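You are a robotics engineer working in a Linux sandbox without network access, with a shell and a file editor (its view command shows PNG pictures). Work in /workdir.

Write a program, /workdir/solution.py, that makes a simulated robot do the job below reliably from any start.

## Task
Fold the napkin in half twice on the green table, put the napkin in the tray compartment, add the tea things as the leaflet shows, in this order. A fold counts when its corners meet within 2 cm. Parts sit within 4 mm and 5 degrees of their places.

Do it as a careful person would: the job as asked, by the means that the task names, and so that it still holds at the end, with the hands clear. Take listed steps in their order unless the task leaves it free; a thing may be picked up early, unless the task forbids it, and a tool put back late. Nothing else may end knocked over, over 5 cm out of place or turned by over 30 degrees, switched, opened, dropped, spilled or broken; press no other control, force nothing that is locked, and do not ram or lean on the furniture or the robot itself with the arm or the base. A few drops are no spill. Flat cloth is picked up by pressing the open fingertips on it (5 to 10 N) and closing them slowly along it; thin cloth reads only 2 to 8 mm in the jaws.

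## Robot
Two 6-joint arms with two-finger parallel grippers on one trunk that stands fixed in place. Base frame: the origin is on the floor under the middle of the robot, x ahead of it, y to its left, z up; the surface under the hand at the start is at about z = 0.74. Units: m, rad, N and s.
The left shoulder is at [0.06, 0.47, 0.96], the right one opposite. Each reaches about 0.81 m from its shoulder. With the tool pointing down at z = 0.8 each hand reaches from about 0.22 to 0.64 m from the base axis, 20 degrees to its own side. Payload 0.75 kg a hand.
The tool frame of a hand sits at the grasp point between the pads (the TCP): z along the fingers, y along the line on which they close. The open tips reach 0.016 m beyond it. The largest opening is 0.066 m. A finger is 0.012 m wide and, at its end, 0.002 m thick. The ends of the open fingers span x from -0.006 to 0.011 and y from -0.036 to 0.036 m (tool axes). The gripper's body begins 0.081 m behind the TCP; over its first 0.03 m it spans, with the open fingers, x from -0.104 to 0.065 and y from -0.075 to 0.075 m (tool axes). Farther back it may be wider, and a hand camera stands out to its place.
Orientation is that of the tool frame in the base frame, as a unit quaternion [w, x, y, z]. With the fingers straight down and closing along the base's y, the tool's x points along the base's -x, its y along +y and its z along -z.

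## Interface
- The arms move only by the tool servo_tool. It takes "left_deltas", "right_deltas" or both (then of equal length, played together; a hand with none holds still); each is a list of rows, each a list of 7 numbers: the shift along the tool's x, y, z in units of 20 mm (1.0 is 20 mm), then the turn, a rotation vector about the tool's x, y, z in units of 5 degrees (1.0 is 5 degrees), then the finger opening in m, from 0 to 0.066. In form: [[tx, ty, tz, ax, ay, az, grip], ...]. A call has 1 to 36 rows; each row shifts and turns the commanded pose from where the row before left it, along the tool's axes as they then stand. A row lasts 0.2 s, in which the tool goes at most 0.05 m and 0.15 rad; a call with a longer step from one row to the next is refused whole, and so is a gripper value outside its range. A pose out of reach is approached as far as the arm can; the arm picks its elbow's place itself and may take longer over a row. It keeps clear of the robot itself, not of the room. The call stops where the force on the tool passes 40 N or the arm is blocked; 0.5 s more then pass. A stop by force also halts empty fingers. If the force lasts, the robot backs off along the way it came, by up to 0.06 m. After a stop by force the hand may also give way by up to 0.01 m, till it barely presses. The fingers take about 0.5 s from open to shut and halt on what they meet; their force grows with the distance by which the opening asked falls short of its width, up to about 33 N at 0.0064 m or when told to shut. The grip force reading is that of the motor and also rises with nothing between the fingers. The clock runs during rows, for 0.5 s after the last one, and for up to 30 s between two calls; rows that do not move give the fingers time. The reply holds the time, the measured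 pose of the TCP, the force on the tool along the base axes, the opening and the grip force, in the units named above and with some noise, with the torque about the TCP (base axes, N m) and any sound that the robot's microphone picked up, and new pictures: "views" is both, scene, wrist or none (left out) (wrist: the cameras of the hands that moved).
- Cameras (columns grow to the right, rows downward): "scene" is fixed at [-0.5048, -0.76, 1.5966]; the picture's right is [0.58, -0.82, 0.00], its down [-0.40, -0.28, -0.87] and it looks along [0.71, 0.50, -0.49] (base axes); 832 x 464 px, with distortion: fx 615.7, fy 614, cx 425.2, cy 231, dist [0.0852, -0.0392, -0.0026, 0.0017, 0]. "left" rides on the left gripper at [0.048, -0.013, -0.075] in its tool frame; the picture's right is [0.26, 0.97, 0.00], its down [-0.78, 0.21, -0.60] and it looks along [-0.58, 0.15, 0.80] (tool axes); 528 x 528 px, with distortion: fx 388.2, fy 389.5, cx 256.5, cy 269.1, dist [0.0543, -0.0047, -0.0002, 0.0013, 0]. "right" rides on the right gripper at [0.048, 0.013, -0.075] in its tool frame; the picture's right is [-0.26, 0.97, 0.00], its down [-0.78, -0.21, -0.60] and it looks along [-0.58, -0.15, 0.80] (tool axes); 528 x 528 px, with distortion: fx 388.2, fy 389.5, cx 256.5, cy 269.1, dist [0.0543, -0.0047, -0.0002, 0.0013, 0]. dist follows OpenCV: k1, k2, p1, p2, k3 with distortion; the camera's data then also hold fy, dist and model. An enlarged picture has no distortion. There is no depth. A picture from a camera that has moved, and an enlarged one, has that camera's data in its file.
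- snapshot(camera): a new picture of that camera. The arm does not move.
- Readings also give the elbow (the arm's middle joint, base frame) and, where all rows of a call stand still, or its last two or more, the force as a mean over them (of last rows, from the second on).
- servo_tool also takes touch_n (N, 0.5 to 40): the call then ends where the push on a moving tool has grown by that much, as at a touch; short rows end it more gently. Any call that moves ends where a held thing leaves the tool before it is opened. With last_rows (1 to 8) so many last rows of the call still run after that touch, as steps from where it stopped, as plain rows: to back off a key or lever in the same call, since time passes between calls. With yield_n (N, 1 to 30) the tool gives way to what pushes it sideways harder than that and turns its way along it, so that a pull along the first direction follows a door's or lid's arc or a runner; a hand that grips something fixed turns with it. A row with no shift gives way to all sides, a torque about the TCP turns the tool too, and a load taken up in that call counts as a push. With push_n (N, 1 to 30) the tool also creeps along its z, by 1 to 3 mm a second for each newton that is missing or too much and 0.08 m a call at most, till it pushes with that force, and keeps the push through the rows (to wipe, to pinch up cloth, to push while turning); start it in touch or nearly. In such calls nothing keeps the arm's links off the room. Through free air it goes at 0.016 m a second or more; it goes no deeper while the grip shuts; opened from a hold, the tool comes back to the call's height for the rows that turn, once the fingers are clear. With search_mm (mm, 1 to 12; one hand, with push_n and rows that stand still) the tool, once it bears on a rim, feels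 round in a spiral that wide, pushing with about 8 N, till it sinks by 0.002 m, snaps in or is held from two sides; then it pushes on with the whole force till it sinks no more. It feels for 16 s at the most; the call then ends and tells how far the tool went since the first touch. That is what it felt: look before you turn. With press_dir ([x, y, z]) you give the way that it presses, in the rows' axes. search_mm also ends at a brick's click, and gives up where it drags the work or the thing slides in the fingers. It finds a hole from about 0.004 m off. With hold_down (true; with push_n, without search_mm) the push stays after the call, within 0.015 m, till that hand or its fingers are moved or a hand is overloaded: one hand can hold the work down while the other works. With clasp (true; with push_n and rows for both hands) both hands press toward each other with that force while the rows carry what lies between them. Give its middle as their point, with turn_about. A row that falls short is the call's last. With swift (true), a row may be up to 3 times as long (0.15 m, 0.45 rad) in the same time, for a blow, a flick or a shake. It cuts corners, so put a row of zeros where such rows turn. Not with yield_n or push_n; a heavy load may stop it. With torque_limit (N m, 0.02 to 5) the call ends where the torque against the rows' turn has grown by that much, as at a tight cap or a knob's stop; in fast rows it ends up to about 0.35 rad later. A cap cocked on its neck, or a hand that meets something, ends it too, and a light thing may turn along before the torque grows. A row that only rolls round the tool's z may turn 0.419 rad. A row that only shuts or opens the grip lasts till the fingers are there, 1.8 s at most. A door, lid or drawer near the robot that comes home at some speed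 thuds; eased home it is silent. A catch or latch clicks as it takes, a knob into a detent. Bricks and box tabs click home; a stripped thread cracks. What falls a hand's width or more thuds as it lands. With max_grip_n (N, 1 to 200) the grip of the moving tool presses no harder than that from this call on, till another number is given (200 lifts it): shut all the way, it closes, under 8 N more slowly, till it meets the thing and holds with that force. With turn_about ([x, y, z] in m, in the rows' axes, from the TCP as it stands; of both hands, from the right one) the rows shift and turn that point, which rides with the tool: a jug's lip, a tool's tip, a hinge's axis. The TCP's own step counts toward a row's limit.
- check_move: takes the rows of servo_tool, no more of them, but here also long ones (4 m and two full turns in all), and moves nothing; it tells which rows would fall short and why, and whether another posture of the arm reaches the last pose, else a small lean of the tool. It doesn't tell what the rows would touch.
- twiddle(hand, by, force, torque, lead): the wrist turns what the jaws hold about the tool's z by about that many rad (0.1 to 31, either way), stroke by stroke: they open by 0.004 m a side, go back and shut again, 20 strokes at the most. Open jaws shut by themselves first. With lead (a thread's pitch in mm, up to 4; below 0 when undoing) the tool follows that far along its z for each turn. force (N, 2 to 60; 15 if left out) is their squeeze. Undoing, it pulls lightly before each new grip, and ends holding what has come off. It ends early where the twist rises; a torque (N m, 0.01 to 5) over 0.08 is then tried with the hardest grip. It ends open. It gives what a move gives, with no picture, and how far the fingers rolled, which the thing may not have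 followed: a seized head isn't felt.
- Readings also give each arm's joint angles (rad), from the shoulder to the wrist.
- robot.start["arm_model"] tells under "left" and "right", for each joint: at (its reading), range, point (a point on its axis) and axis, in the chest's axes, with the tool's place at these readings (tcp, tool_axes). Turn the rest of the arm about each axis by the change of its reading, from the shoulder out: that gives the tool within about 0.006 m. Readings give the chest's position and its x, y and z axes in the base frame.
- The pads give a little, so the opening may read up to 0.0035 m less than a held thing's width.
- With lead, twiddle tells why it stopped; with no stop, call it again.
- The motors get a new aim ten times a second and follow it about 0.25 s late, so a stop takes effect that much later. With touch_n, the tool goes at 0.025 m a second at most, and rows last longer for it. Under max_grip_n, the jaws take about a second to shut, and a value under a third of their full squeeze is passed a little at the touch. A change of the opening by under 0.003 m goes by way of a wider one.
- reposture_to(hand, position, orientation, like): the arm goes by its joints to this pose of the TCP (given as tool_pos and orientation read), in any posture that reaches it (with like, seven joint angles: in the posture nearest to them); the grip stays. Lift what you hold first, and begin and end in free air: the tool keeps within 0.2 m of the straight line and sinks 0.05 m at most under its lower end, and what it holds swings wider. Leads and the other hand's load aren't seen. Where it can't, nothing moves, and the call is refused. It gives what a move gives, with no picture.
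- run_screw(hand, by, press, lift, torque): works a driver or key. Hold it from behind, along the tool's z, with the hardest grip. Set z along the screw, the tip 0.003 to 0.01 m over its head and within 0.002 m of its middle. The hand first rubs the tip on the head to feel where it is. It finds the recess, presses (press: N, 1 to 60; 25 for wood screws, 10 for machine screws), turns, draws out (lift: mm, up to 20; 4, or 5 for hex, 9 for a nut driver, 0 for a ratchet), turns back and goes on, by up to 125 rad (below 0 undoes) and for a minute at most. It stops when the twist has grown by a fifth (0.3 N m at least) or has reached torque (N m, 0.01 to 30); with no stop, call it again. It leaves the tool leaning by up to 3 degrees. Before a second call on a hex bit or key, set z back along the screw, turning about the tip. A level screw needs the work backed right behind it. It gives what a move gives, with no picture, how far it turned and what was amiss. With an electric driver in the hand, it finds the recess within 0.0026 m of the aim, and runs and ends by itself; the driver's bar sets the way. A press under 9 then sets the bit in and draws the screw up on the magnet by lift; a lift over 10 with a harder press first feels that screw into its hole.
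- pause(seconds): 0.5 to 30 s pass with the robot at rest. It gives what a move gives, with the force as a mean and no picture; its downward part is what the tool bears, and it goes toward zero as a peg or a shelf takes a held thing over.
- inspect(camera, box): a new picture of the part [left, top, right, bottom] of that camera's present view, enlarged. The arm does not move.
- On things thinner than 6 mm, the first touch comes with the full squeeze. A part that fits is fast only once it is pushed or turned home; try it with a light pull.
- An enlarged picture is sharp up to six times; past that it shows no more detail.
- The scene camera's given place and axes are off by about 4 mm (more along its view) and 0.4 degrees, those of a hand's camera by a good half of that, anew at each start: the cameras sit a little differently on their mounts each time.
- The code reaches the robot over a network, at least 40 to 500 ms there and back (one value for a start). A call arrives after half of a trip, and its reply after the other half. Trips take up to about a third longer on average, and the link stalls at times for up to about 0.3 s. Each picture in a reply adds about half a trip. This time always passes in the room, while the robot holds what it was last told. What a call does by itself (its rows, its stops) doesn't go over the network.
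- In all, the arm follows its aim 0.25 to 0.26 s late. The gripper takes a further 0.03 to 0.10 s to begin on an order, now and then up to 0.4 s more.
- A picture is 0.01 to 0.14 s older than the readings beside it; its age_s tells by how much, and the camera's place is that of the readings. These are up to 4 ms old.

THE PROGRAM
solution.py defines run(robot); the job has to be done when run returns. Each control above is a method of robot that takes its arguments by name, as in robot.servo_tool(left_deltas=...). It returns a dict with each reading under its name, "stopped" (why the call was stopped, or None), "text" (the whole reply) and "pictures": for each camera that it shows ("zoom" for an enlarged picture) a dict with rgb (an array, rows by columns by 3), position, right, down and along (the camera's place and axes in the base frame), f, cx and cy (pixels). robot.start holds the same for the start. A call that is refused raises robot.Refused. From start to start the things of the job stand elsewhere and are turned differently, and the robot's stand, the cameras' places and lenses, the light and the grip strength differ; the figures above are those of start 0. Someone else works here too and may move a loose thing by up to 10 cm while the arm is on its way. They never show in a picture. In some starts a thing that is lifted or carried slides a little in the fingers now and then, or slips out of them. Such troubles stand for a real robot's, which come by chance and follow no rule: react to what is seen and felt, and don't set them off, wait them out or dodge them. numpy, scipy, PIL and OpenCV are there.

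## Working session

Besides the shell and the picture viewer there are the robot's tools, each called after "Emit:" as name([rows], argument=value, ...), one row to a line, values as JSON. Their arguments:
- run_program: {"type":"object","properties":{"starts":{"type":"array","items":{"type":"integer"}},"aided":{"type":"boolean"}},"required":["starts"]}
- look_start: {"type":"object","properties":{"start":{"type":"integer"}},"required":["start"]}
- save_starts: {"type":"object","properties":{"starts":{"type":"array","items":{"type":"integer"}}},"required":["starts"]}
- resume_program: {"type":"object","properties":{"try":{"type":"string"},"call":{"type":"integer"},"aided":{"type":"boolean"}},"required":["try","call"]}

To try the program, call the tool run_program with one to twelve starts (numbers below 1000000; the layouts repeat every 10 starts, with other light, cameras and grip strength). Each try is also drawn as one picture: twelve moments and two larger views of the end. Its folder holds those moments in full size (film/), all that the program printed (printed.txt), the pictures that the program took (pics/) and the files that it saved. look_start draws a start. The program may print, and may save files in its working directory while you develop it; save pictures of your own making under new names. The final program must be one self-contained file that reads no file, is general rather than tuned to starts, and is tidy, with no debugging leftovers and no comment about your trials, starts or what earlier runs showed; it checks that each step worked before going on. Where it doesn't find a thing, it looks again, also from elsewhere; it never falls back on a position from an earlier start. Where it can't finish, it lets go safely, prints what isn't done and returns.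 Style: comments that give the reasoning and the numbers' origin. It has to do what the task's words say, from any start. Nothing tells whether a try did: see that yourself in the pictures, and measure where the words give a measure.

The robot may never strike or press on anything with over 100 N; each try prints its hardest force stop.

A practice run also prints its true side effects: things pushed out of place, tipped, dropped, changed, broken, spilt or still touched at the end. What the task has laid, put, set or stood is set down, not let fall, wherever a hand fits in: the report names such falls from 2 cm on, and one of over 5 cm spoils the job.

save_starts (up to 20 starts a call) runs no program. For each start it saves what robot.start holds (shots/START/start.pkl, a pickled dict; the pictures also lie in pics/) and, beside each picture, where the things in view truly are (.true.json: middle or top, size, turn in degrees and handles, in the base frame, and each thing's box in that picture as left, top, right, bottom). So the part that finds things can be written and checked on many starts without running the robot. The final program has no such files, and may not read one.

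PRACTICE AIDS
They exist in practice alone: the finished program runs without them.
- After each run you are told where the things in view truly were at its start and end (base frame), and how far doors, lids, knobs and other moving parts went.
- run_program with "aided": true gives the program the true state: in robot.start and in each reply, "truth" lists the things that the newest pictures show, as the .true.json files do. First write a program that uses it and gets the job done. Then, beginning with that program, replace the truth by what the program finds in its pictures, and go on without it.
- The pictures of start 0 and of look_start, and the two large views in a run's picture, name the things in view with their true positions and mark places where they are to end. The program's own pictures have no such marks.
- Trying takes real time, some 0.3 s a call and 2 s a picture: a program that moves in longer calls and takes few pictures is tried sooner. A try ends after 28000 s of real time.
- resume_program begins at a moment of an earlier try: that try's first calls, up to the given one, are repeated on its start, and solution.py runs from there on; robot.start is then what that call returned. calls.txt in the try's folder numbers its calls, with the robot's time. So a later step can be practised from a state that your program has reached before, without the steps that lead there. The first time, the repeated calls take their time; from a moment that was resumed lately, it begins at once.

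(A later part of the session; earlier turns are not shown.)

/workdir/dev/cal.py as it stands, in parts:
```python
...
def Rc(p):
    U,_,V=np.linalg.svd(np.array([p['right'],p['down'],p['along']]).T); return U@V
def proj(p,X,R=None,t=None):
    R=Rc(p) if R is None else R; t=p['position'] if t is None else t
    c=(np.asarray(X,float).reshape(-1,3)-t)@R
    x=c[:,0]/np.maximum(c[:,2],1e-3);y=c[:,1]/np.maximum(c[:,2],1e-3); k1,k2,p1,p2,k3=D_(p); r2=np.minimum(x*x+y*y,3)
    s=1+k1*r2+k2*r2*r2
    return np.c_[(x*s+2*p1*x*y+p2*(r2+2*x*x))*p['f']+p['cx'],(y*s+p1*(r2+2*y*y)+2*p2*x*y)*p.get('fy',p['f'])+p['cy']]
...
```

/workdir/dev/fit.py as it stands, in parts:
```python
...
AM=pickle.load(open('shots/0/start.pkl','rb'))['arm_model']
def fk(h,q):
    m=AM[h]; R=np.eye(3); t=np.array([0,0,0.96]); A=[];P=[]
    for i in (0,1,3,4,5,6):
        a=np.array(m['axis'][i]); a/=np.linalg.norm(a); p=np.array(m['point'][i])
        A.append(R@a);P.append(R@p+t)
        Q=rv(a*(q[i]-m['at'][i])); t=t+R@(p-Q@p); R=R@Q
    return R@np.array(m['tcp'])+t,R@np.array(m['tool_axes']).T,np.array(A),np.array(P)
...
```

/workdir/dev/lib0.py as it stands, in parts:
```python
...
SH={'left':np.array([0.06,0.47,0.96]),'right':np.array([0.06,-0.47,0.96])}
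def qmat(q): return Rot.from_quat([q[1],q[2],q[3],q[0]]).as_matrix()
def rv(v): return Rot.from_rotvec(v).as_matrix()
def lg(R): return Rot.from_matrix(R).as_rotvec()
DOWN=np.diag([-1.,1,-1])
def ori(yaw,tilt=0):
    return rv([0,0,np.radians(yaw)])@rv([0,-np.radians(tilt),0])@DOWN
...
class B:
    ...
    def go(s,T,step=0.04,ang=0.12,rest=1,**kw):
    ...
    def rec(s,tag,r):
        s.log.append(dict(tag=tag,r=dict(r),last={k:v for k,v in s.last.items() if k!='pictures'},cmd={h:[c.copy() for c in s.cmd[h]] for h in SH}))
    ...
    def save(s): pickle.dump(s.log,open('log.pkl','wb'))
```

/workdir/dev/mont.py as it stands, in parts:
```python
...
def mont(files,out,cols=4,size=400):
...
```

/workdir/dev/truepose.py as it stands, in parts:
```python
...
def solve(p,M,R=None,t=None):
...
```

```bash
cd /workdir; cat > /tmp/t.py <<'E'
import sys; sys.path.insert(0,'/workdir/dev')
from fit import *
import glob
def ik(h,p,R,q):
    q=np.array(q,float)
    for i in range(20):
        pp,RR,A,P=fk(h,q); J=np.r_[np.cross(A,pp-P).T,A.T]
        q[[0,1,3,4,5,6]]+=np.linalg.solve(J,np.r_[p-pp,lg(R@RR.T)])
    return q
L=pickle.load(open('runs/004_start0/log.pkl','rb'))
for l in L:
    if l['tag']=='push': print(l['r']['text'][300:], l['r']['stopped'])
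sets=[[(l,'right') for l in L[1:-6]]]
for s in range(3):
    LL=pickle.load(open(f'runs/003_start{s}/log.pkl','rb'))
    for h in SH: sets.append([(l,h) for l in LL if l['tag']==h])
import matplotlib; 
E
python3 /tmp/t.py
cat >> /tmp/t.py <<'E'
E
sed -i 's/^import matplotlib; //' /tmp/t.py; cat >> /tmp/t.py <<'E'
img=np.full((800,1500,3),255,np.uint8)
cols=[(0,0,0),(255,0,0),(0,160,0),(0,0,255),(200,0,200),(0,180,180),(200,150,0)]
for S,col in zip(sets,cols):
    E=[];T=[];G=[]
    for l,h in S:
        r=l['r']; q=np.array(r[h+'_joint angles']); q=ik(h,np.array(r[h+'_tool_pos']),qmat(r[h+'_orientation']),q); qc=ik(h,*l['cmd'][h],q)
        pp,RR,A,P=fk(h,q); J=np.r_[np.cross(A,pp-P).T,A.T]
        T.append(J.T@np.r_[r[h+'_force'],r[h+'_torque']]); E.append((q-qc)[[0,1,3,4,5,6]]); G.append(np.cross(A,P[4]+0.08*RR[:,2]-P)[:,2])
    E=np.array(E);T=np.array(T);G=np.array(G)
    o=''
    for j in range(6):
        M=np.c_[T[:,j],G[:,j]]; w=np.linalg.lstsq(M,E[:,j],rcond=1e-3)[0]; o+=' | %.1f %.1f (%.1f)'%(*(w*1e3),(M@w-E[:,j]).std()*1e3)
        for t,e in zip(T[:,j],E[:,j]):
            cv2.circle(img,(int(250+500*(j%3)+t*(40 if j<3 else 300)),int(200+400*(j//3)-e*4000)),2,col,-1)
        cv2.line(img,(500*(j%3),200+400*(j//3)),(500*(j%3)+480,200+400*(j//3)),(200,200,200));cv2.line(img,(500*(j%3)+250,400*(j//3)),(500*(j%3)+250,380+400*(j//3)),(200,200,200))
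    print(o)
cv2.imwrite('/tmp/a.png',img)
E
python3 /tmp/t.py | tail -7
```

```text
.079]
left_elbow: [0.0001, 0.4749, 1.26]
right_tool_pos: [0.3347, -0.0758, 0.7558]
right_orientation: [0.013, -0.423, 0.906, 0.006]
right_force: [-3.3, -4.4, 12.0]
right_mean force: [-2.15, -3.21, 9.11]
right_torque: [-0.23, -0.27, -0.09]
right_grip_width: 0.066
right_grip_force: 0.0
right_joint angles: [0.963, 0.723, 0.0, 1.536, -0.002, 0.857, 0.093]
right_elbow: [0.1989, -0.27, 1.1459]
right joints allow a turn about the tool's z of: [2.967, -3.142]
chest position: [-0.0002, 0.0001, 0.9599]
chest axes: [[1.0, 0.0, 0.0002], [0.0, 1.0, 0.0], [-0.0002, 0.0, 1.0]] None
 | 4.3 0.0 (2.7) | 0.3 -15.8 (15.8) | 1.9 6.4 (4.4) | 0.5 12431.1 (0.6) | -1.4 0.0 (4.3) | 58.9 0.0 (3.2)
 | 3.8 0.0 (2.2) | 1.5 -13.4 (16.1) | 2.3 22.5 (5.3) | 8.8 8017.7 (2.7) | -0.1 -290.2 (6.0) | 32.7 -0.0 (4.5)
 | 1.2 0.0 (2.9) | 3.0 7.8 (17.0) | 1.0 1.9 (6.4) | -3.8 10748.1 (1.1) | 0.8 -251.5 (4.0) | 134.7 0.0 (4.3)
 | 4.7 0.0 (3.8) | 4.0 8.3 (16.3) | 1.0 -12.0 (10.9) | -3.3 4124.2 (2.8) | 0.2 -265.3 (7.6) | 60.8 0.0 (5.7)
 | -0.6 0.0 (2.3) | 2.1 8.3 (16.3) | 1.1 -13.6 (7.9) | 1.8 12627.7 (2.6) | -0.2 -176.1 (5.0) | 60.6 0.0 (4.7)
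 | 7.4 0.0 (2.7) | 0.6 -2.2 (18.1) | 1.7 12.3 (4.9) | -4.0 7656.0 (3.0) | 0.1 -296.0 (3.9) | 140.7 0.0 (3.5)
 | 5.1 0.0 (3.1) | 1.1 8.5 (15.3) | 1.6 -1.5 (6.8) | -3.0 13972.6 (2.2) | 0.0 -230.2 (6.3) | -35.6 -0.0 (5.4)Traceback (most recent call last):
  File "/tmp/t.py", line 17, in <module>
    import matplotlib;
    ^^^^^^^^^^^^^^^^^
ModuleNotFoundError: No module named 'matplotlib'
```

View /tmp/a.png

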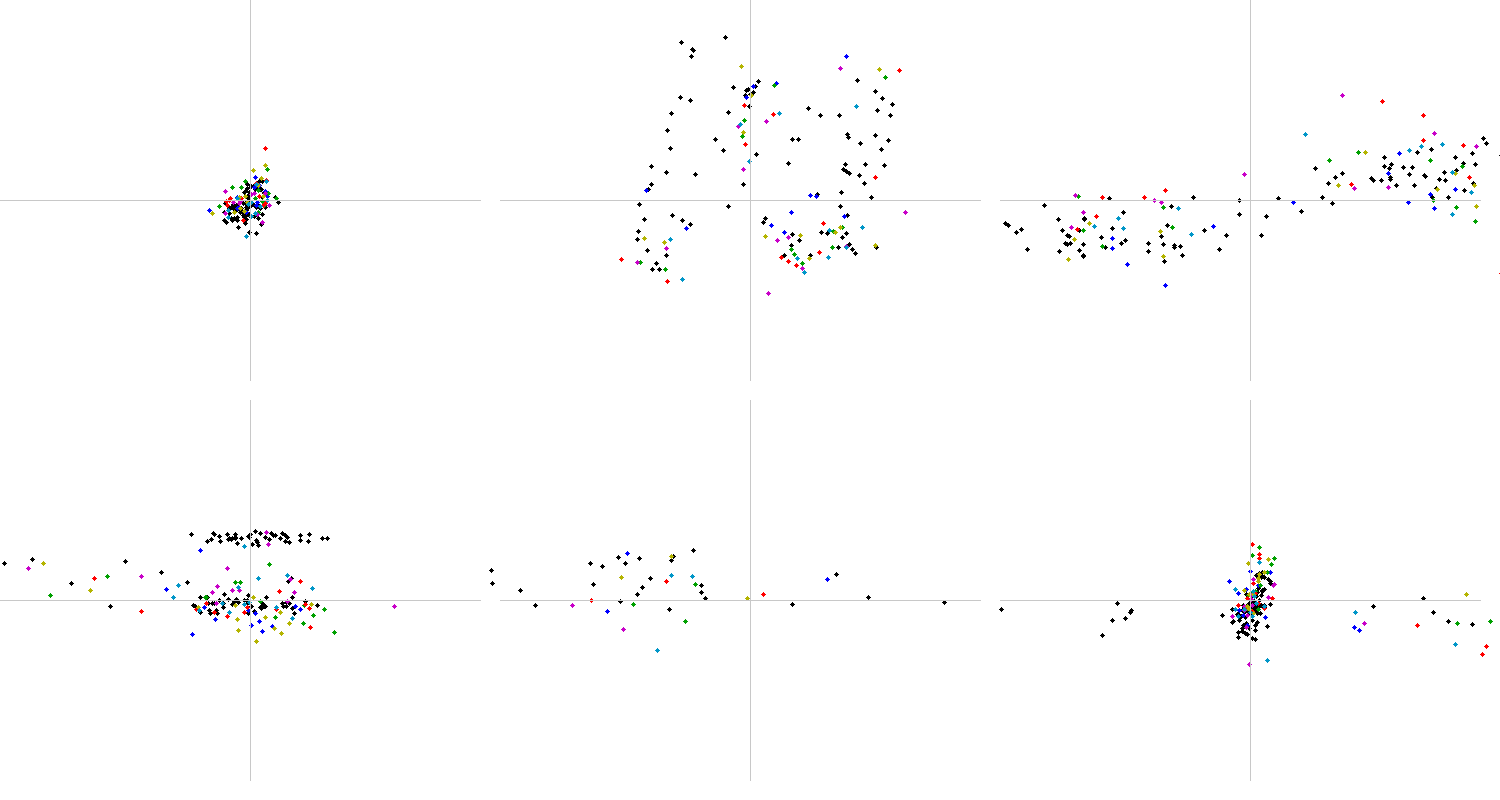

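```bash
cd /workdir; cat > /tmp/t.py <<'E'
import sys; sys.path.insert(0,'/workdir/dev')
from fit import *; from mont import mont
ims=[]
Ls=[pickle.load(open(f'runs/003_start{s}/log.pkl','rb')) for s in range(3)]
for h,i in (('left',4),('right',16)):
    im=np.dstack([np.max([l['r']['pictures'][h]['rgb'][...,1] for l in L if l['tag']==h],0) for L in Ls])
    im=np.ascontiguousarray(cv2.resize(im,None,fx=2,fy=2))
    r=Ls[0][i]['r']; p=r['pictures'][h]; tp,tR=np.array(r[h+'_tool_pos']),qmat(r[h+'_orientation'])
    print(tR.T@(p['position']-tp), tR.T@Rc(p))
    for X in [(0,0,0)]+[(x,y,z) for x in (-.006,.011) for y in (-.033,.033) for z in (0.016,)]:
        u=proj(p,tp+tR@X)[0]*2; cv2.circle(im,(int(u[0]),int(u[1])),4,(255,0,0),-1)
    ims.append(im)
ims.append(Ls[0][-1]['r']['pictures']['right']['rgb']);ims.append(Ls[2][-3]['r']['pictures']['right']['rgb'])
mont(ims,'/tmp/a.png',2,750)
E
python3 /tmp/t.py
```

```text
[ 0.0481 -0.0132 -0.0763] [[ 0.2572 -0.7746 -0.5777]
 [ 0.9663  0.2052  0.1551]
 [-0.0016 -0.5982  0.8014]]
[ 0.048   0.0123 -0.0753] [[-0.254  -0.7746 -0.5792]
 [ 0.9672 -0.2036 -0.1519]
 [-0.0003 -0.5988  0.8009]]
```

View /tmp/a.png

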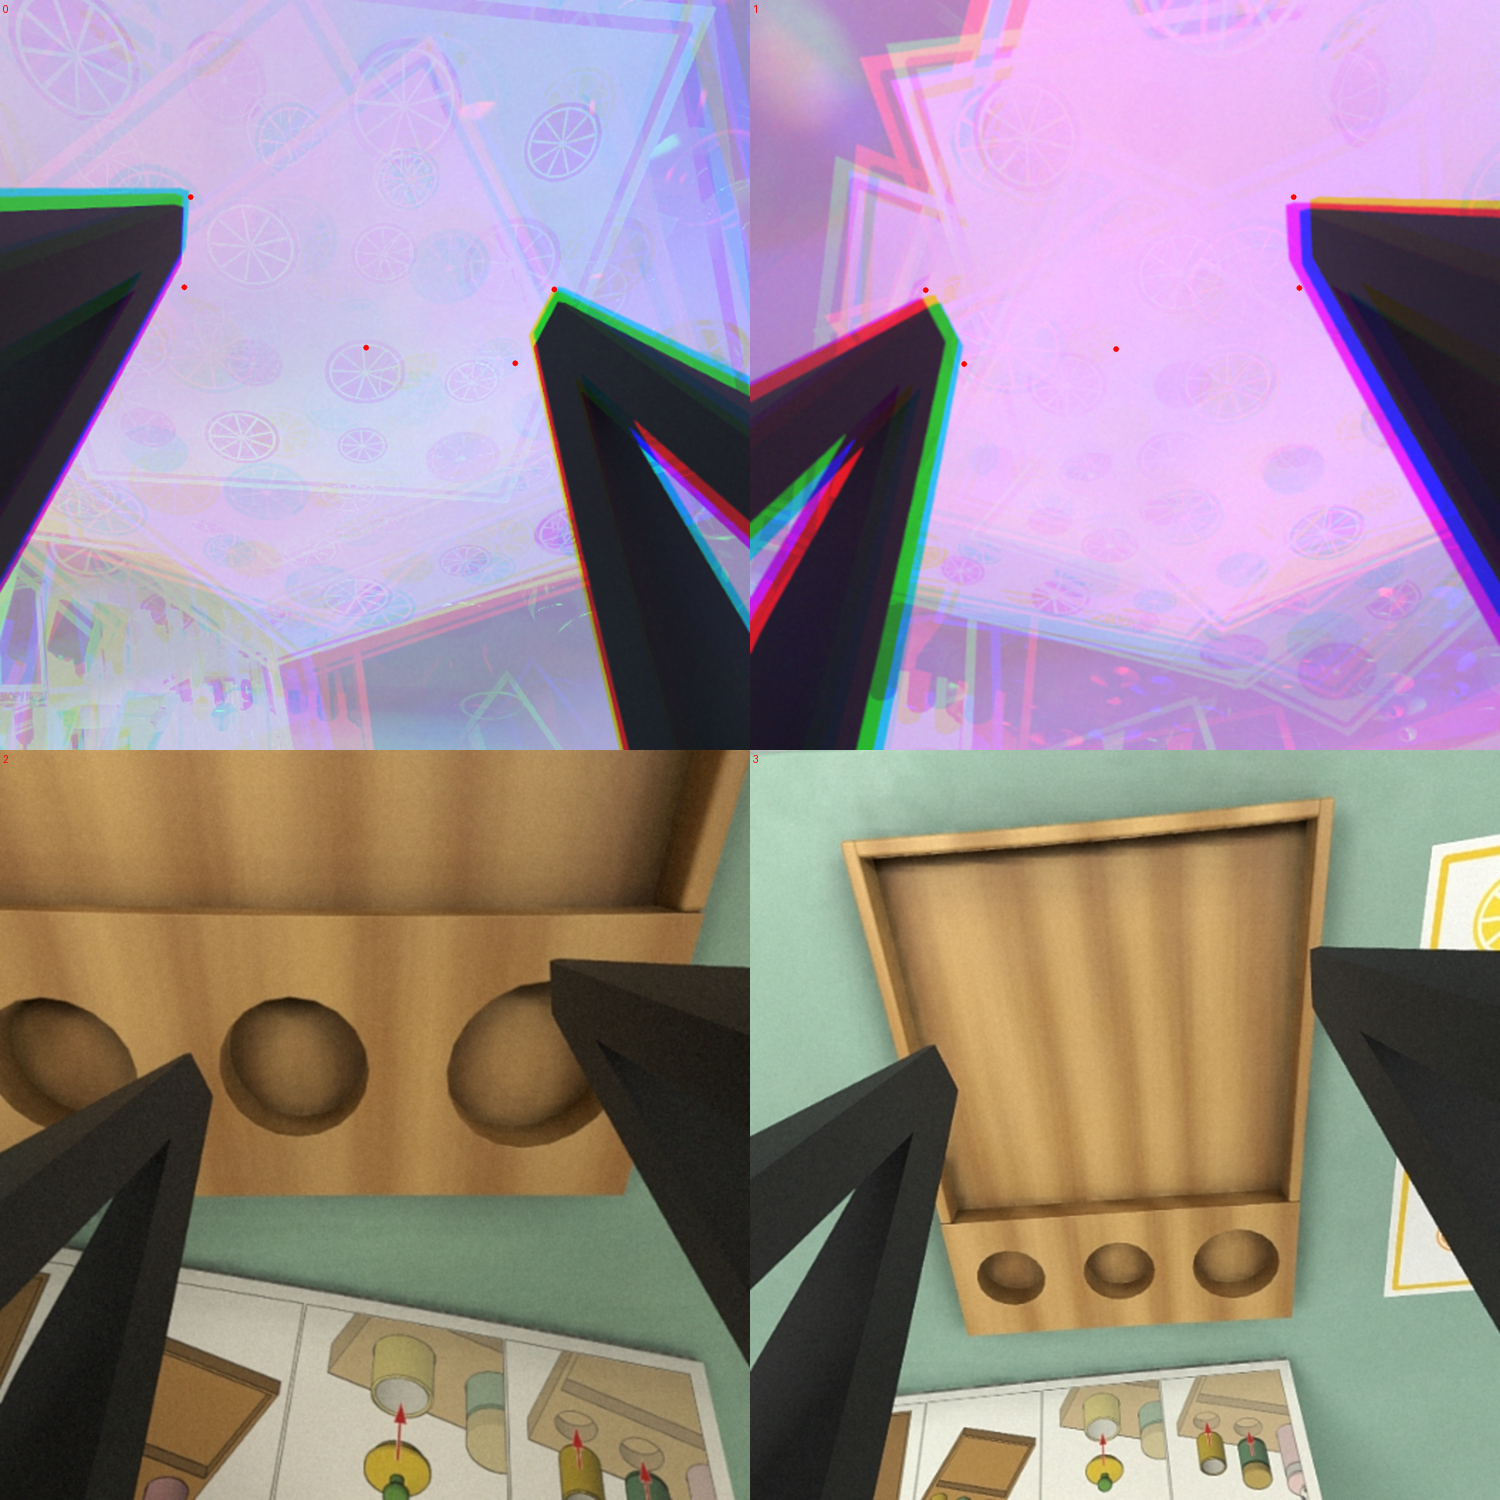

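```bash
cd /workdir; cat > dev/e3.py <<'E'
def run(robot):
    b=B(robot); b.rec('start',robot.start)
    b.go({'left':([0.37,0.17,0.85],ori(-60)),'right':([0.37,-0.13,0.85],ori(70))})
    for g in (0.066,0.045,0.02,0.0):
        r=b.go({h:(*b.cmd[h],g) for h in SH},rest=4,views='wrist'); b.rec('fing',r)
    b.go({'left':([0.37,0.2,0.98],ori(-40)),'right':([0.37,-0.2,0.98],ori(40))})
    rng=np.random.default_rng(int(robot.start['left_tool_pos'][2]*1e4))
    for k in range(14):
        T={}
        for h,sg in (('left',1),('right',-1)):
            rr=rng.uniform(0.27,0.66); az=rng.uniform(-35,0) if rr<0.5 else rng.uniform(-30,-20)
            p=SH[h]+rr*np.array([np.cos(np.radians(az)),sg*np.sin(np.radians(az)),0]); p[2]=rng.uniform(0.89,0.92) if h=='left' else rng.uniform(0.83,0.9)
            T[h]=(p,ori(sg*az+rng.uniform(-25,25),max(0,np.degrees(np.arcsin(max(0,rr-0.53)/0.2)))))
        r=b.go(T); b.rec('go',r)
        for j in range(2):
            T2={h:(T[h][0]+rng.normal(0,1,3).clip(-1,1)*0.02,rv(rng.normal(0,0.04,3))@T[h][1]) for h in SH}
            r=b.go(T2,step=0.01); b.rec('small',r)
    b.save()
E
cat dev/lib0.py dev/e3.py > solution.py
```

```text
(no output)
```

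Emit:
run_program(starts=[0,1,2], aided=true)

```text
start 0: the program ran to its end; ended at 100 s after 48 calls; force stops 0; side effects: none; picture: runs/005_start0/film.png
truly, at the start (base frame, m): napkin middle [0.474, 0.04, 0.74], its own corners [[0.306, 0.191, 0.74], [0.323, -0.128, 0.74], [0.642, -0.111, 0.74], [0.625, 0.208, 0.74]], 100% lying open; green table top [0.614, 0.0, 0.74], turned -90.0 degrees; tray compartment top [0.418, -0.315, 0.746], turned -90.0 degrees; pink tea beaker middle [0.647, 0.395, 0.785], turned -105.0 degrees; steel tea strainer middle [0.472, 0.388, 0.773], turned -102.0 degrees; panda lid middle [0.336, 0.434, 0.759], turned -76.0 degrees; green tea caddy middle [0.578, 0.282, 0.771], turned -62.0 degrees; yellow sugar pot middle [0.427, 0.282, 0.766], turned -114.0 degrees; yellow sugar lid middle [0.343, 0.269, 0.755], turned -60.0 degrees; bamboo tea tray middle [0.466, -0.315, 0.752], turned -90.0 degrees
truly, at the end (base frame, m): napkin middle [0.474, 0.04, 0.74], its own corners [[0.306, 0.191, 0.74], [0.323, -0.128, 0.74], [0.642, -0.111, 0.74], [0.625, 0.208, 0.74]], 100% lying open; green table top [0.614, 0.0, 0.74], turned -90.0 degrees; pink tea beaker middle [0.647, 0.395, 0.785], turned -105.0 degrees; steel tea strainer middle [0.472, 0.388, 0.773], turned -102.0 degrees; panda lid middle [0.336, 0.434, 0.759], turned -76.0 degrees; green tea caddy middle [0.578, 0.282, 0.771], turned -62.0 degrees; yellow sugar pot middle [0.427, 0.282, 0.766], turned -114.0 degrees; yellow sugar lid middle [0.343, 0.269, 0.755], turned -60.0 degrees; bamboo tea tray middle [0.466, -0.315, 0.752], turned -90.0 degrees; tea tray leaflet middle [0.797, -0.343, 0.873], turned -104.0 degrees

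start 1: the program ran to its end; ended at 90 s after 48 calls; force stops 0; side effects: none; picture: runs/005_start1/film.png
truly, at the start (base frame, m): napkin middle [0.474, 0.04, 0.74], its own corners [[0.306, 0.191, 0.74], [0.323, -0.128, 0.74], [0.642, -0.111, 0.74], [0.625, 0.208, 0.74]], 100% lying open; green table top [0.614, 0.0, 0.74], turned -90.0 degrees; tray compartment top [0.418, -0.315, 0.746], turned -90.0 degrees; pink tea beaker middle [0.69, 0.318, 0.785], turned -56.0 degrees; steel tea strainer middle [0.537, 0.449, 0.773], turned -92.0 degrees; panda lid middle [0.315, 0.407, 0.759], turned -72.0 degrees; green tea caddy middle [0.692, 0.176, 0.771], turned -94.0 degrees; yellow sugar pot middle [0.556, 0.322, 0.766], turned -77.0 degrees; yellow sugar lid middle [0.475, 0.318, 0.755], turned -106.0 degrees
truly, at the end (base frame, m): napkin middle [0.474, 0.04, 0.74], its own corners [[0.306, 0.191, 0.74], [0.323, -0.128, 0.74], [0.642, -0.111, 0.74], [0.625, 0.208, 0.74]], 100% lying open; green table top [0.614, 0.0, 0.74], turned -90.0 degrees; tray compartment top [0.418, -0.315, 0.746], turned -90.0 degrees; pink tea beaker middle [0.69, 0.318, 0.785], turned -56.0 degrees; steel tea strainer middle [0.537, 0.449, 0.773], turned -92.0 degrees; green tea caddy middle [0.692, 0.176, 0.771], turned -94.0 degrees; yellow sugar pot middle [0.556, 0.322, 0.766], turned -77.0 degrees; bamboo tea tray middle [0.466, -0.315, 0.752], turned -90.0 degrees; tea tray leaflet middle [0.83, -0.371, 0.873], turned -87.0 degrees

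start 2: the program ran to its end; ended at 95 s after 48 calls; force stops 0; side effects: none; picture: runs/005_start2/film.png
truly, at the start (base frame, m): napkin middle [0.474, 0.04, 0.74], its own corners [[0.306, 0.191, 0.74], [0.323, -0.128, 0.74], [0.642, -0.111, 0.74], [0.625, 0.208, 0.74]], 100% lying open; green table top [0.614, 0.0, 0.74], turned -90.0 degrees; tray compartment top [0.418, -0.315, 0.746], turned -90.0 degrees; pink tea beaker middle [0.648, 0.398, 0.785], turned -102.0 degrees; steel tea strainer middle [0.431, 0.388, 0.773], turned -56.0 degrees; panda lid middle [0.322, 0.419, 0.759], turned -69.0 degrees; green tea caddy middle [0.679, 0.177, 0.771], turned -85.0 degrees; yellow sugar pot middle [0.558, 0.32, 0.766], turned -127.0 degrees; yellow sugar lid middle [0.328, 0.297, 0.755], turned -123.0 degrees; bamboo tea tray middle [0.466, -0.315, 0.752], turned -90.0 degrees
truly, at the end (base frame, m): napkin middle [0.474, 0.04, 0.74], its own corners [[0.306, 0.191, 0.74], [0.323, -0.128, 0.74], [0.642, -0.111, 0.74], [0.625, 0.208, 0.74]], 100% lying open; tray compartment top [0.418, -0.315, 0.746], turned -90.0 degrees; steel tea strainer middle [0.431, 0.388, 0.773], turned -56.0 degrees; panda lid middle [0.322, 0.419, 0.759], turned -69.0 degrees; green tea caddy middle [0.679, 0.177, 0.771], turned -85.0 degrees; yellow sugar pot middle [0.558, 0.32, 0.766], turned -127.0 degrees; yellow sugar lid middle [0.328, 0.297, 0.755], turned -123.0 degrees; bamboo tea tray middle [0.466, -0.315, 0.752], turned -90.0 degrees; tea tray leaflet middle [0.808, -0.389, 0.873], turned -87.0 degrees
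```

```bash
cd /workdir; cat > /tmp/t.py <<'E'
import sys; sys.path.insert(0,'/workdir/dev')
import fit
from fit import *; from mont import mont
def ik(h,p,R,q):
    q=np.array(q,float)
    for i in range(20):
        pp,RR,A,P=fk(h,q); J=np.r_[np.cross(A,pp-P).T,A.T]
        q[[0,1,3,4,5,6]]+=np.linalg.solve(J,np.r_[p-pp,lg(R@RR.T)])
    return q
img=np.full((800,1500,3),255,np.uint8)
cols=[(0,0,0),(255,0,0),(0,160,0),(0,0,255),(200,0,200),(0,180,180),(200,150,0)]
I=[0,1,3,4,5,6]; rows=[]
for s in range(3):
    L=pickle.load(open(f'runs/005_start{s}/log.pkl','rb')); fit.AM.update(L[0]['r']['arm_model'])
    for hi,h in enumerate(SH):
        qp=np.array(L[5]['r'][h+'_joint angles'])
        for l in L[6:]:
            r=l['r']; q=np.array(r[h+'_joint angles']); qc=ik(h,*l['cmd'][h],q); pp,RR,A,P=fk(h,q)
            e=(q-qc)[I]; d=(q-qp)[I]; qp=q
            rad=np.linalg.norm(P[4][:2]-SH[h][:2]); G=np.cross(A,pp-P)[:,2]
            for j in range(6):
                x=(rad-0.2)*1100 if j<3 else 250+G[j]*1500+np.random.randn()*(j==5)*50
                if abs(d[j])>0.012:
                    c=(int(500*(j%3)+x),int(230+400*(j//3)-e[j]*4000)); cv2.circle(img,c,3,cols[s*2+hi],-1 if d[j]>0 else 1)
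                    rows.append((j,d[j]>0,rad,e[j],l['tag']=='go',s*2+hi))
for j in range(6):
    for k in range(-3,5): cv2.line(img,(500*(j%3),230+400*(j//3)-40*k),(500*(j%3)+480,230+400*(j//3)-40*k),(200,200,200) if k else (0,0,0))
cv2.imwrite('/tmp/a.png',img)
rows=np.array(rows)
for j in range(6):
    for d in (1,0):
        a=rows[(rows[:,0]==j)&(rows[:,1]==d)]; M=np.c_[np.ones(len(a)),a[:,2]-0.45,a[:,4]]; w=np.linalg.lstsq(M,a[:,3],rcond=None)[0]; e=(a[:,3]-M@w)
        print(j,d,(w*1e3).round(1),'%.1f'%(e.std()*1e3),np.round([e[a[:,5]==k].mean()*1e3 for k in range(6)],1))
mont([l['r']['pictures'][h]['rgb'] for h in SH for l in L[1:5]],'/tmp/b.png',4,400)
E
python3 /tmp/t.py
```

```text
0 1 [-4.3  1.8 -0.2] 2.6 [-2.6  0.7  0.7  1.5 -0.1 -0. ]
0 0 [ 1.5 -4.7 -0.2] 3.2 [-0.9 -0.6  1.1  1.  -0.2 -0.7]
1 1 [-9.7 14.8  0.1] 5.2 [ 5.1 -4.9 -1.5 -1.3  2.9  0.3]
1 0 [29.6 82.5 -0.7] 4.4 [-0.3 -0.2 -0.8  4.   2.5 -3.9]
2 1 [-6.2 -5.7  0.9] 6.0 [-2.4  1.3 -0.5  5.1 -6.   1.5]
2 0 [  9.4 -13.   -0.2] 8.3 [-7.3  3.2  4.2  4.6 -6.   0.1]
3 1 [ 11.3 -37.7  -0.4] 6.3 [-4.3  1.3 -3.8  6.8 -4.8  2.9]
3 0 [ 15.2 -25.7  -1.5] 6.2 [-3.7  1.9 -4.6  6.4 -4.6  3.2]
4 1 [-3.8 16.3 -0.1] 6.1 [ 5.5 -4.2 -3.9 -1.9  5.8 -0.9]
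4 0 [ 4.6 19.1 -1.1] 6.0 [ 3.6 -2.9 -0.8 -5.3  5.9 -0.5]
5 1 [-9.6 34.   0.1] 4.9 [ 1.8 -2.6  3.5 -2.3  0.2 -0.5]
5 0 [-3.8 42.9  0.8] 5.4 [ 3.  -4.3  2.1 -1.9  0.2  1.1]
```

View /tmp/a.png

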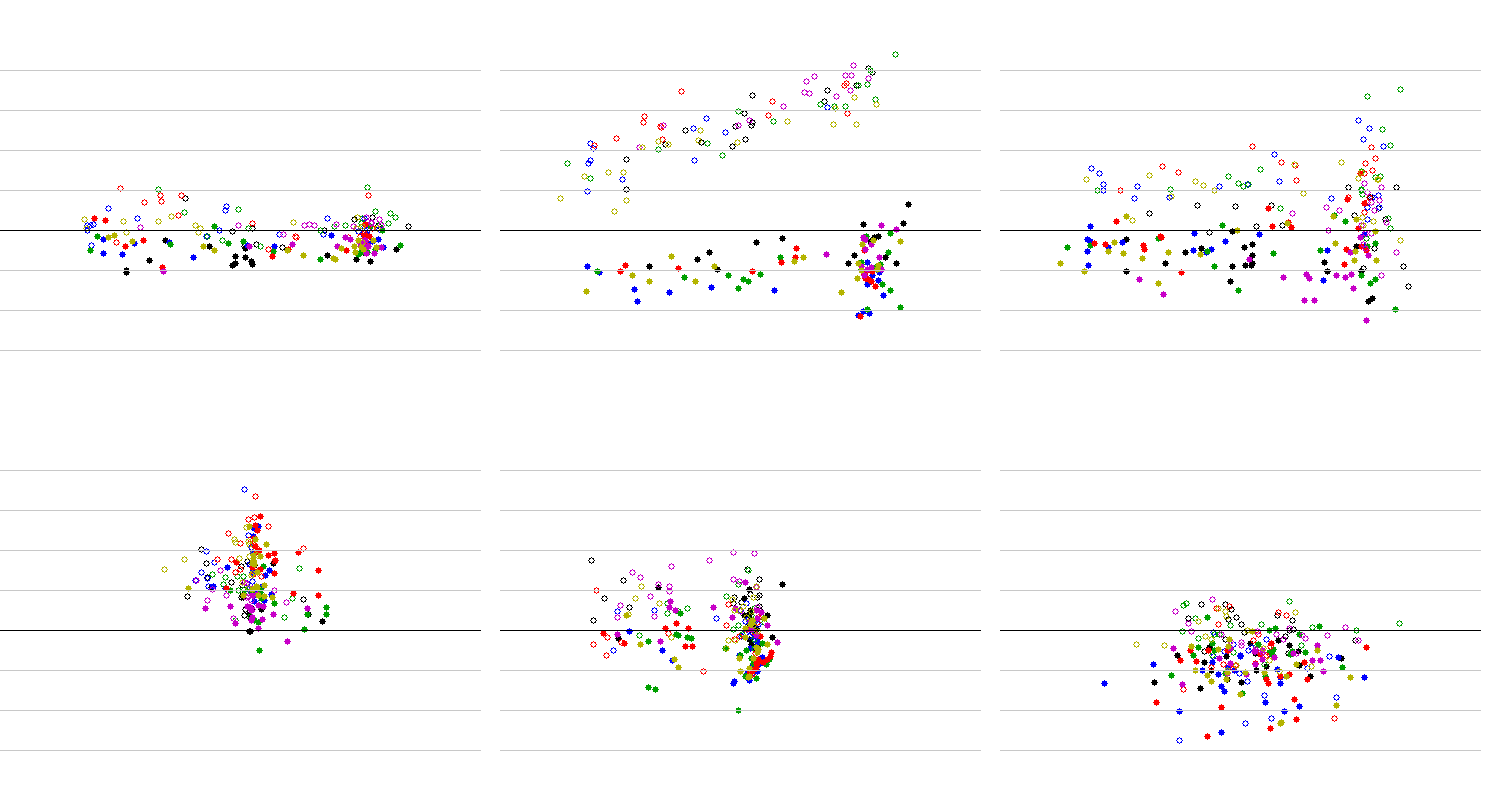

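View /tmp/b.png

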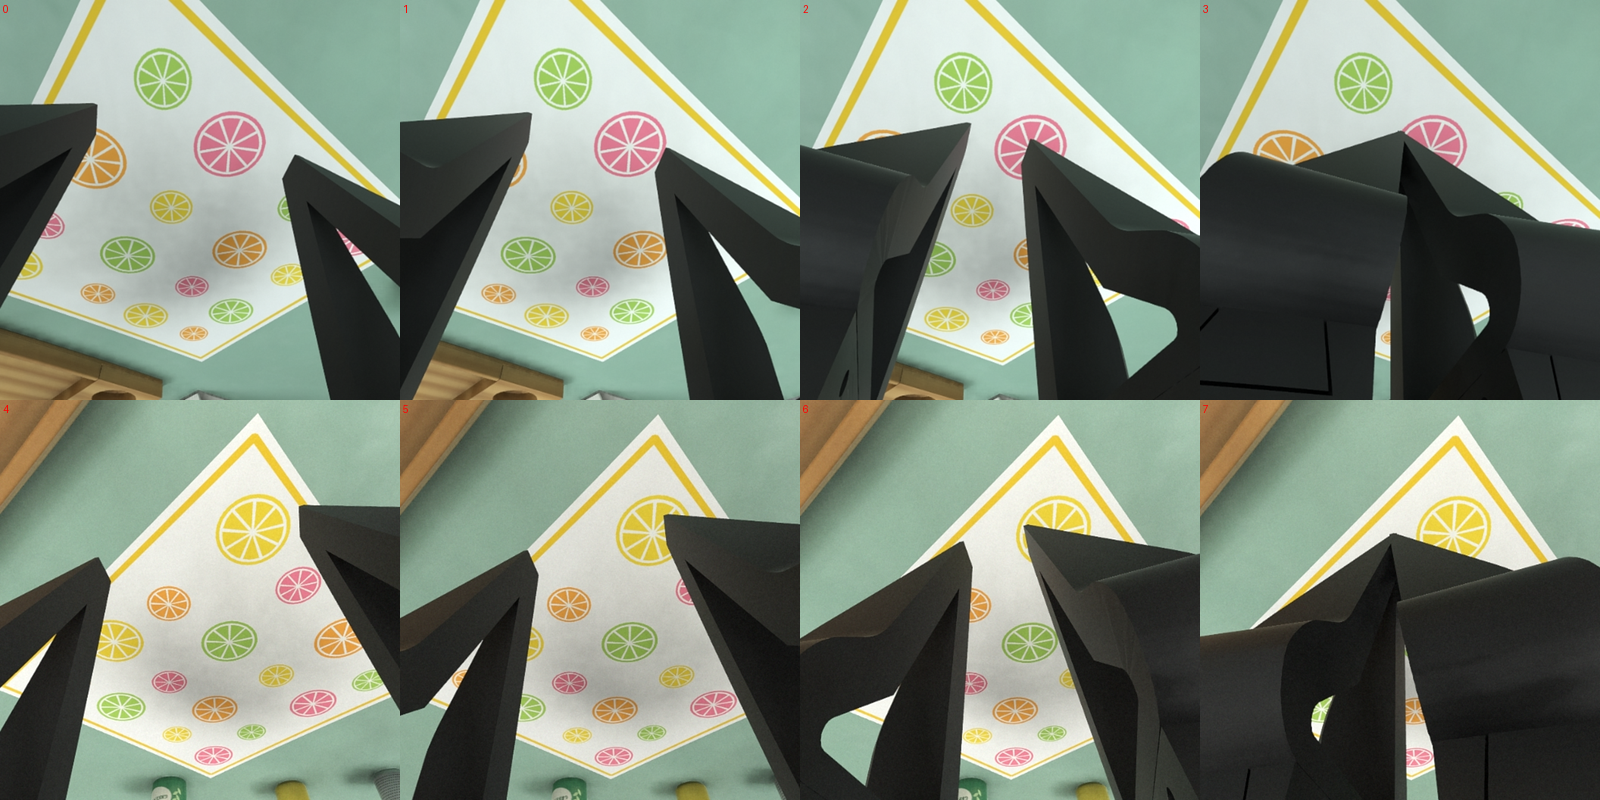

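```bash
cd /workdir; cat > /tmp/t.py <<'E'
import sys; sys.path.insert(0,'/workdir/dev')
import fit
from fit import *; from mont import mont
def ik(h,p,R,q):
    q=np.array(q,float)
    for i in range(6):
        pp,RR,A,P=fk(h,q); J=np.r_[np.cross(A,pp-P).T,A.T]
        q[[0,1,3,4,5,6]]+=np.linalg.solve(J,np.r_[p-pp,lg(R@RR.T)])
    return q
I=[0,1,3,4,5,6]
for s in range(3):
    L=pickle.load(open(f'runs/005_start{s}/log.pkl','rb')); fit.AM.update(L[0]['r']['arm_model'])
    for hi,h in enumerate(SH):
        qp=np.array(L[5]['r'][h+'_joint angles']); p0,R0=L[0]['cmd'][h]
        M=[];y=[];jj=[]
        for l in L[6:]:
            r=l['r']; q=np.array(r[h+'_joint angles']); qc=ik(h,*l['cmd'][h],q); pp,RR,A,P=fk(h,q)
            q=ik(h,np.array(r[h+'_tool_pos']),RR,q)
            e=(q-qc)[I]; d=(q-qp)[I]; qp=q
            rad=np.linalg.norm(P[4][:2]-SH[h][:2]); G=np.cross(A,pp-P)[:,2]
            Ji=np.linalg.inv(np.r_[np.cross(A,pp-P).T,A.T]); O=Ji@np.block([[np.eye(3),np.cross(np.eye(3),pp-p0).T],[np.zeros((3,3)),np.eye(3)]])
            for j in range(6):
                if abs(d[j])>0.012:
                    m=np.zeros(18); m[:6]=O[j]; m[6+j]=-np.sign(d[j])
                    if j==1: m[12]=rad; m[13]=-np.sign(d[j])*(rad-0.45); m[17]=1
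                    if j in (2,3,4): m[12+j]=-G[j]
                    M.append(m); y.append(e[j]); jj.append(j)
        M=np.array(M);y=np.array(y);jj=np.array(jj); w=np.linalg.solve(M.T@M+np.eye(18)*0.003,M.T@y); e=y-M@w
        print(s,h,*(w*1e3).round(1),'| to down',(lg(DOWN@R0.T)*1e3).round(1),'res',np.round([e[jj==j].std()*1e3 for j in range(6)],1))
E
python3 /tmp/t.py
```

```text
0 left 1.1 0.9 5.3 -11.9 -9.8 2.8 3.4 17.7 6.8 2.5 3.9 4.0 49.6 43.8 33.8 14.9 -26.4 -4.5 | to down [-6. -8.  2.] res [2.9 3.  4.8 3.3 4.1 3.9]
0 right -1.4 -0.7 9.6 18.9 -14.1 1.1 2.6 20.6 8.0 0.9 4.1 2.3 47.3 36.7 10.3 50.2 20.6 2.7 | to down [10. -8. -2.] res [2.  3.5 4.9 2.8 3.7 4.2]
1 left -1.5 0.5 8.3 -15.4 -17.2 0.3 3.3 19.5 9.4 1.8 4.8 2.5 49.5 36.4 8.7 60.0 20.7 6.8 | to down [-8. -8.  0.] res [2.6 3.9 7.3 3.1 5.5 3.2]
1 right -2.4 -1.1 10.9 20.9 -10.4 -1.8 3.3 20.6 6.9 1.4 1.6 3.7 33.3 28.9 -1.3 36.5 16.7 14.5 | to down [10. -6. -2.] res [3.  3.6 5.2 3.3 4.6 4.7]
2 left 0.8 0.3 7.4 -10.7 -11.1 -1.3 2.6 21.6 8.5 2.2 5.2 2.8 51.3 12.1 32.6 21.1 -60.8 -3.2 | to down [-6. -8.  0.] res [1.6 2.5 5.  2.6 4.3 3.2]
2 right -0.8 0.1 11.0 19.0 -12.0 -3.4 3.3 17.4 6.5 2.2 3.7 3.4 58.2 24.6 -6.0 50.5 35.5 2.2 | to down [12. -8. -2.] res [1.6 3.4 5.3 2.  4.7 3.2]
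```

```bash
cd /workdir; cat > /tmp/t.py <<'E'
import sys; sys.path.insert(0,'/workdir/dev')
from fit import *; from mont import mont
from scipy.ndimage import map_coordinates
V=[]
def add(s,h,r):
    p=r['pictures'][h]; tp,tR=np.array(r[h+'_tool_pos']),qmat(r[h+'_orientation'])
    V.append(dict(k=s*2+(h=='right'),p=p,t=tR.T@(p['position']-tp),R=tR.T@Rc(p),w=r[h+'_grip_width'],g=cv2.GaussianBlur(p['rgb'].astype(np.float32).mean(2),(0,0),0.8)))
for s in range(20):
    r=pickle.load(open(f'shots/{s}/start.pkl','rb'))
    for h in SH: add(s,h,r)
print(np.array([v['t'] for v in V[::2]]).std(0),np.array([v['t'] for v in V[::2]]).mean(0),np.array([v['t'] for v in V[1::2]]).mean(0), np.array([v['R'] for v in V[::2]]).std(0).max())
for s in range(3):
    L=pickle.load(open(f'runs/005_start{s}/log.pkl','rb'))
    for l in L[1:3]:
        for h in SH: add(s,h,l['r'])
print([v['w'] for v in V[40:]])
def model(x,w):
    A=np.array([x[0],w/2+x[1],x[2]]);A2=np.array([x[0],w/2+x[8],x[2]]);Bb=np.array([x[3],w/2+x[8],x[4]])
    S=[(A+[x[5],x[6],-0.02],A),(A2,Bb),(Bb,Bb+[x[7],x[9],-0.025])]
    P=[];T=[]
    for sg in (1,-1):
        for a,b in S:
            for u in np.linspace(0.15,0.85,8): P.append((a+(b-a)*u)*[1,sg,1]); T.append((b-a)*[1,sg,1]*sg)
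    return np.array(P),np.array(T)
x=np.r_[0.009,0.002,0.015,-0.003,0.015,0.003,0.008,-0.005,0,0,np.zeros(120)]
for reach in (25,12,5,3):
    for v in V:
        P,T=model(x,v['w']); t=v['t']+x[10+3*v['k']:13+3*v['k']]
        uv=proj(v['p'],P,v['R'],t); d=proj(v['p'],P+T*0.01,v['R'],t)-uv; d/=np.linalg.norm(d,axis=1)[:,None]; n=np.c_[-d[:,1],d[:,0]]
        o=np.arange(-reach,reach,0.25); S=uv[:,None]+n[:,None]*o[:,None]; g=map_coordinates(v['g'],[S[...,1],S[...,0]],order=3,mode='nearest')
        dg=np.gradient(g,axis=1); j=dg.argmax(1); v['uv']=S[np.arange(len(S)),j]; v['n']=n; v['ok']=dg.max(1)>2
    def f(x):
        out=[]
        for v in V:
            P,_=model(x,v['w']); out.append(((proj(v['p'],P,v['R'],v['t']+x[10+3*v['k']:13+3*v['k']])-v['uv'])*v['n']).sum(1)*v['ok'])
        return np.r_[np.concatenate(out),x[10:]/0.004,x[10:].reshape(-1,3).mean(0)/0.0001,(x[1]-0.002)/0.001]
    s=least_squares(f,x,loss='soft_l1',f_scale=0.5,x_scale=0.001,max_nfev=12); x=s.x
    print((x[:10]*1e3).round(2),np.median(abs(s.fun)),x[10:].reshape(-1,3).std(0),np.mean([v['ok'].mean() for v in V]))
print((x[10:28]*1e3).reshape(-1,3).round(1))
ims=[]
for v in V[-4:]:
    im=cv2.resize(v['p']['rgb'],None,fx=2,fy=2)
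    for u in proj(v['p'],model(x,v['w'])[0],v['R'],v['t']+x[10+3*v['k']:13+3*v['k']]): cv2.circle(im,(int(u[0]*2+1),int(u[1]*2+1)),2,(255,0,0),-1)
    ims.append(im)
mont(ims[::3],'/tmp/a.png',2,600)
E
time python3 /tmp/t.py
```

```text
[0.0002 0.0002 0.0002] [ 0.0476 -0.0127 -0.0761] [ 0.0477  0.0128 -0.0754] 0.0012150385863519406
[0.066, 0.066, 0.0449, 0.0449, 0.066, 0.066, 0.0451, 0.0451, 0.0661, 0.0661, 0.0449, 0.0449]
[ 8.09  2.56 15.62 -1.57 15.06  3.92  8.76 -8.74  0.03  2.25] 0.39630707848469066 [0.0021 0.0014 0.0018] 0.9863782051282051
[ 8.03  2.88 15.53 -1.63 15.65  4.03  8.64 -9.04  0.01  2.5 ] 0.2286811878877431 [0.0024 0.0014 0.0023] 0.9939903846153846
[ 8.05  2.88 15.51 -1.63 15.62  4.02  8.65 -9.02  0.01  2.5 ] 0.24659091205894335 [0.0024 0.0014 0.0023] 0.9911858974358974
[ 8.05  2.87 15.49 -1.63 15.62  4.02  8.67 -9.02  0.01  2.5 ] 0.24682146868901478 [0.0024 0.0014 0.0023] 0.9907852564102563
[[-3.9 -0.2  0. ]
 [ 0.5 -0.9 -1.4]
 [-1.6 -0.2  2.9]
 [-1.4  1.2 -0.7]
 [-2.7  0.2  0.2]
 [-1.8 -2.4  1.1]]
real	1m13.891s
user	1m16.540s
sys	0m0.212s
```

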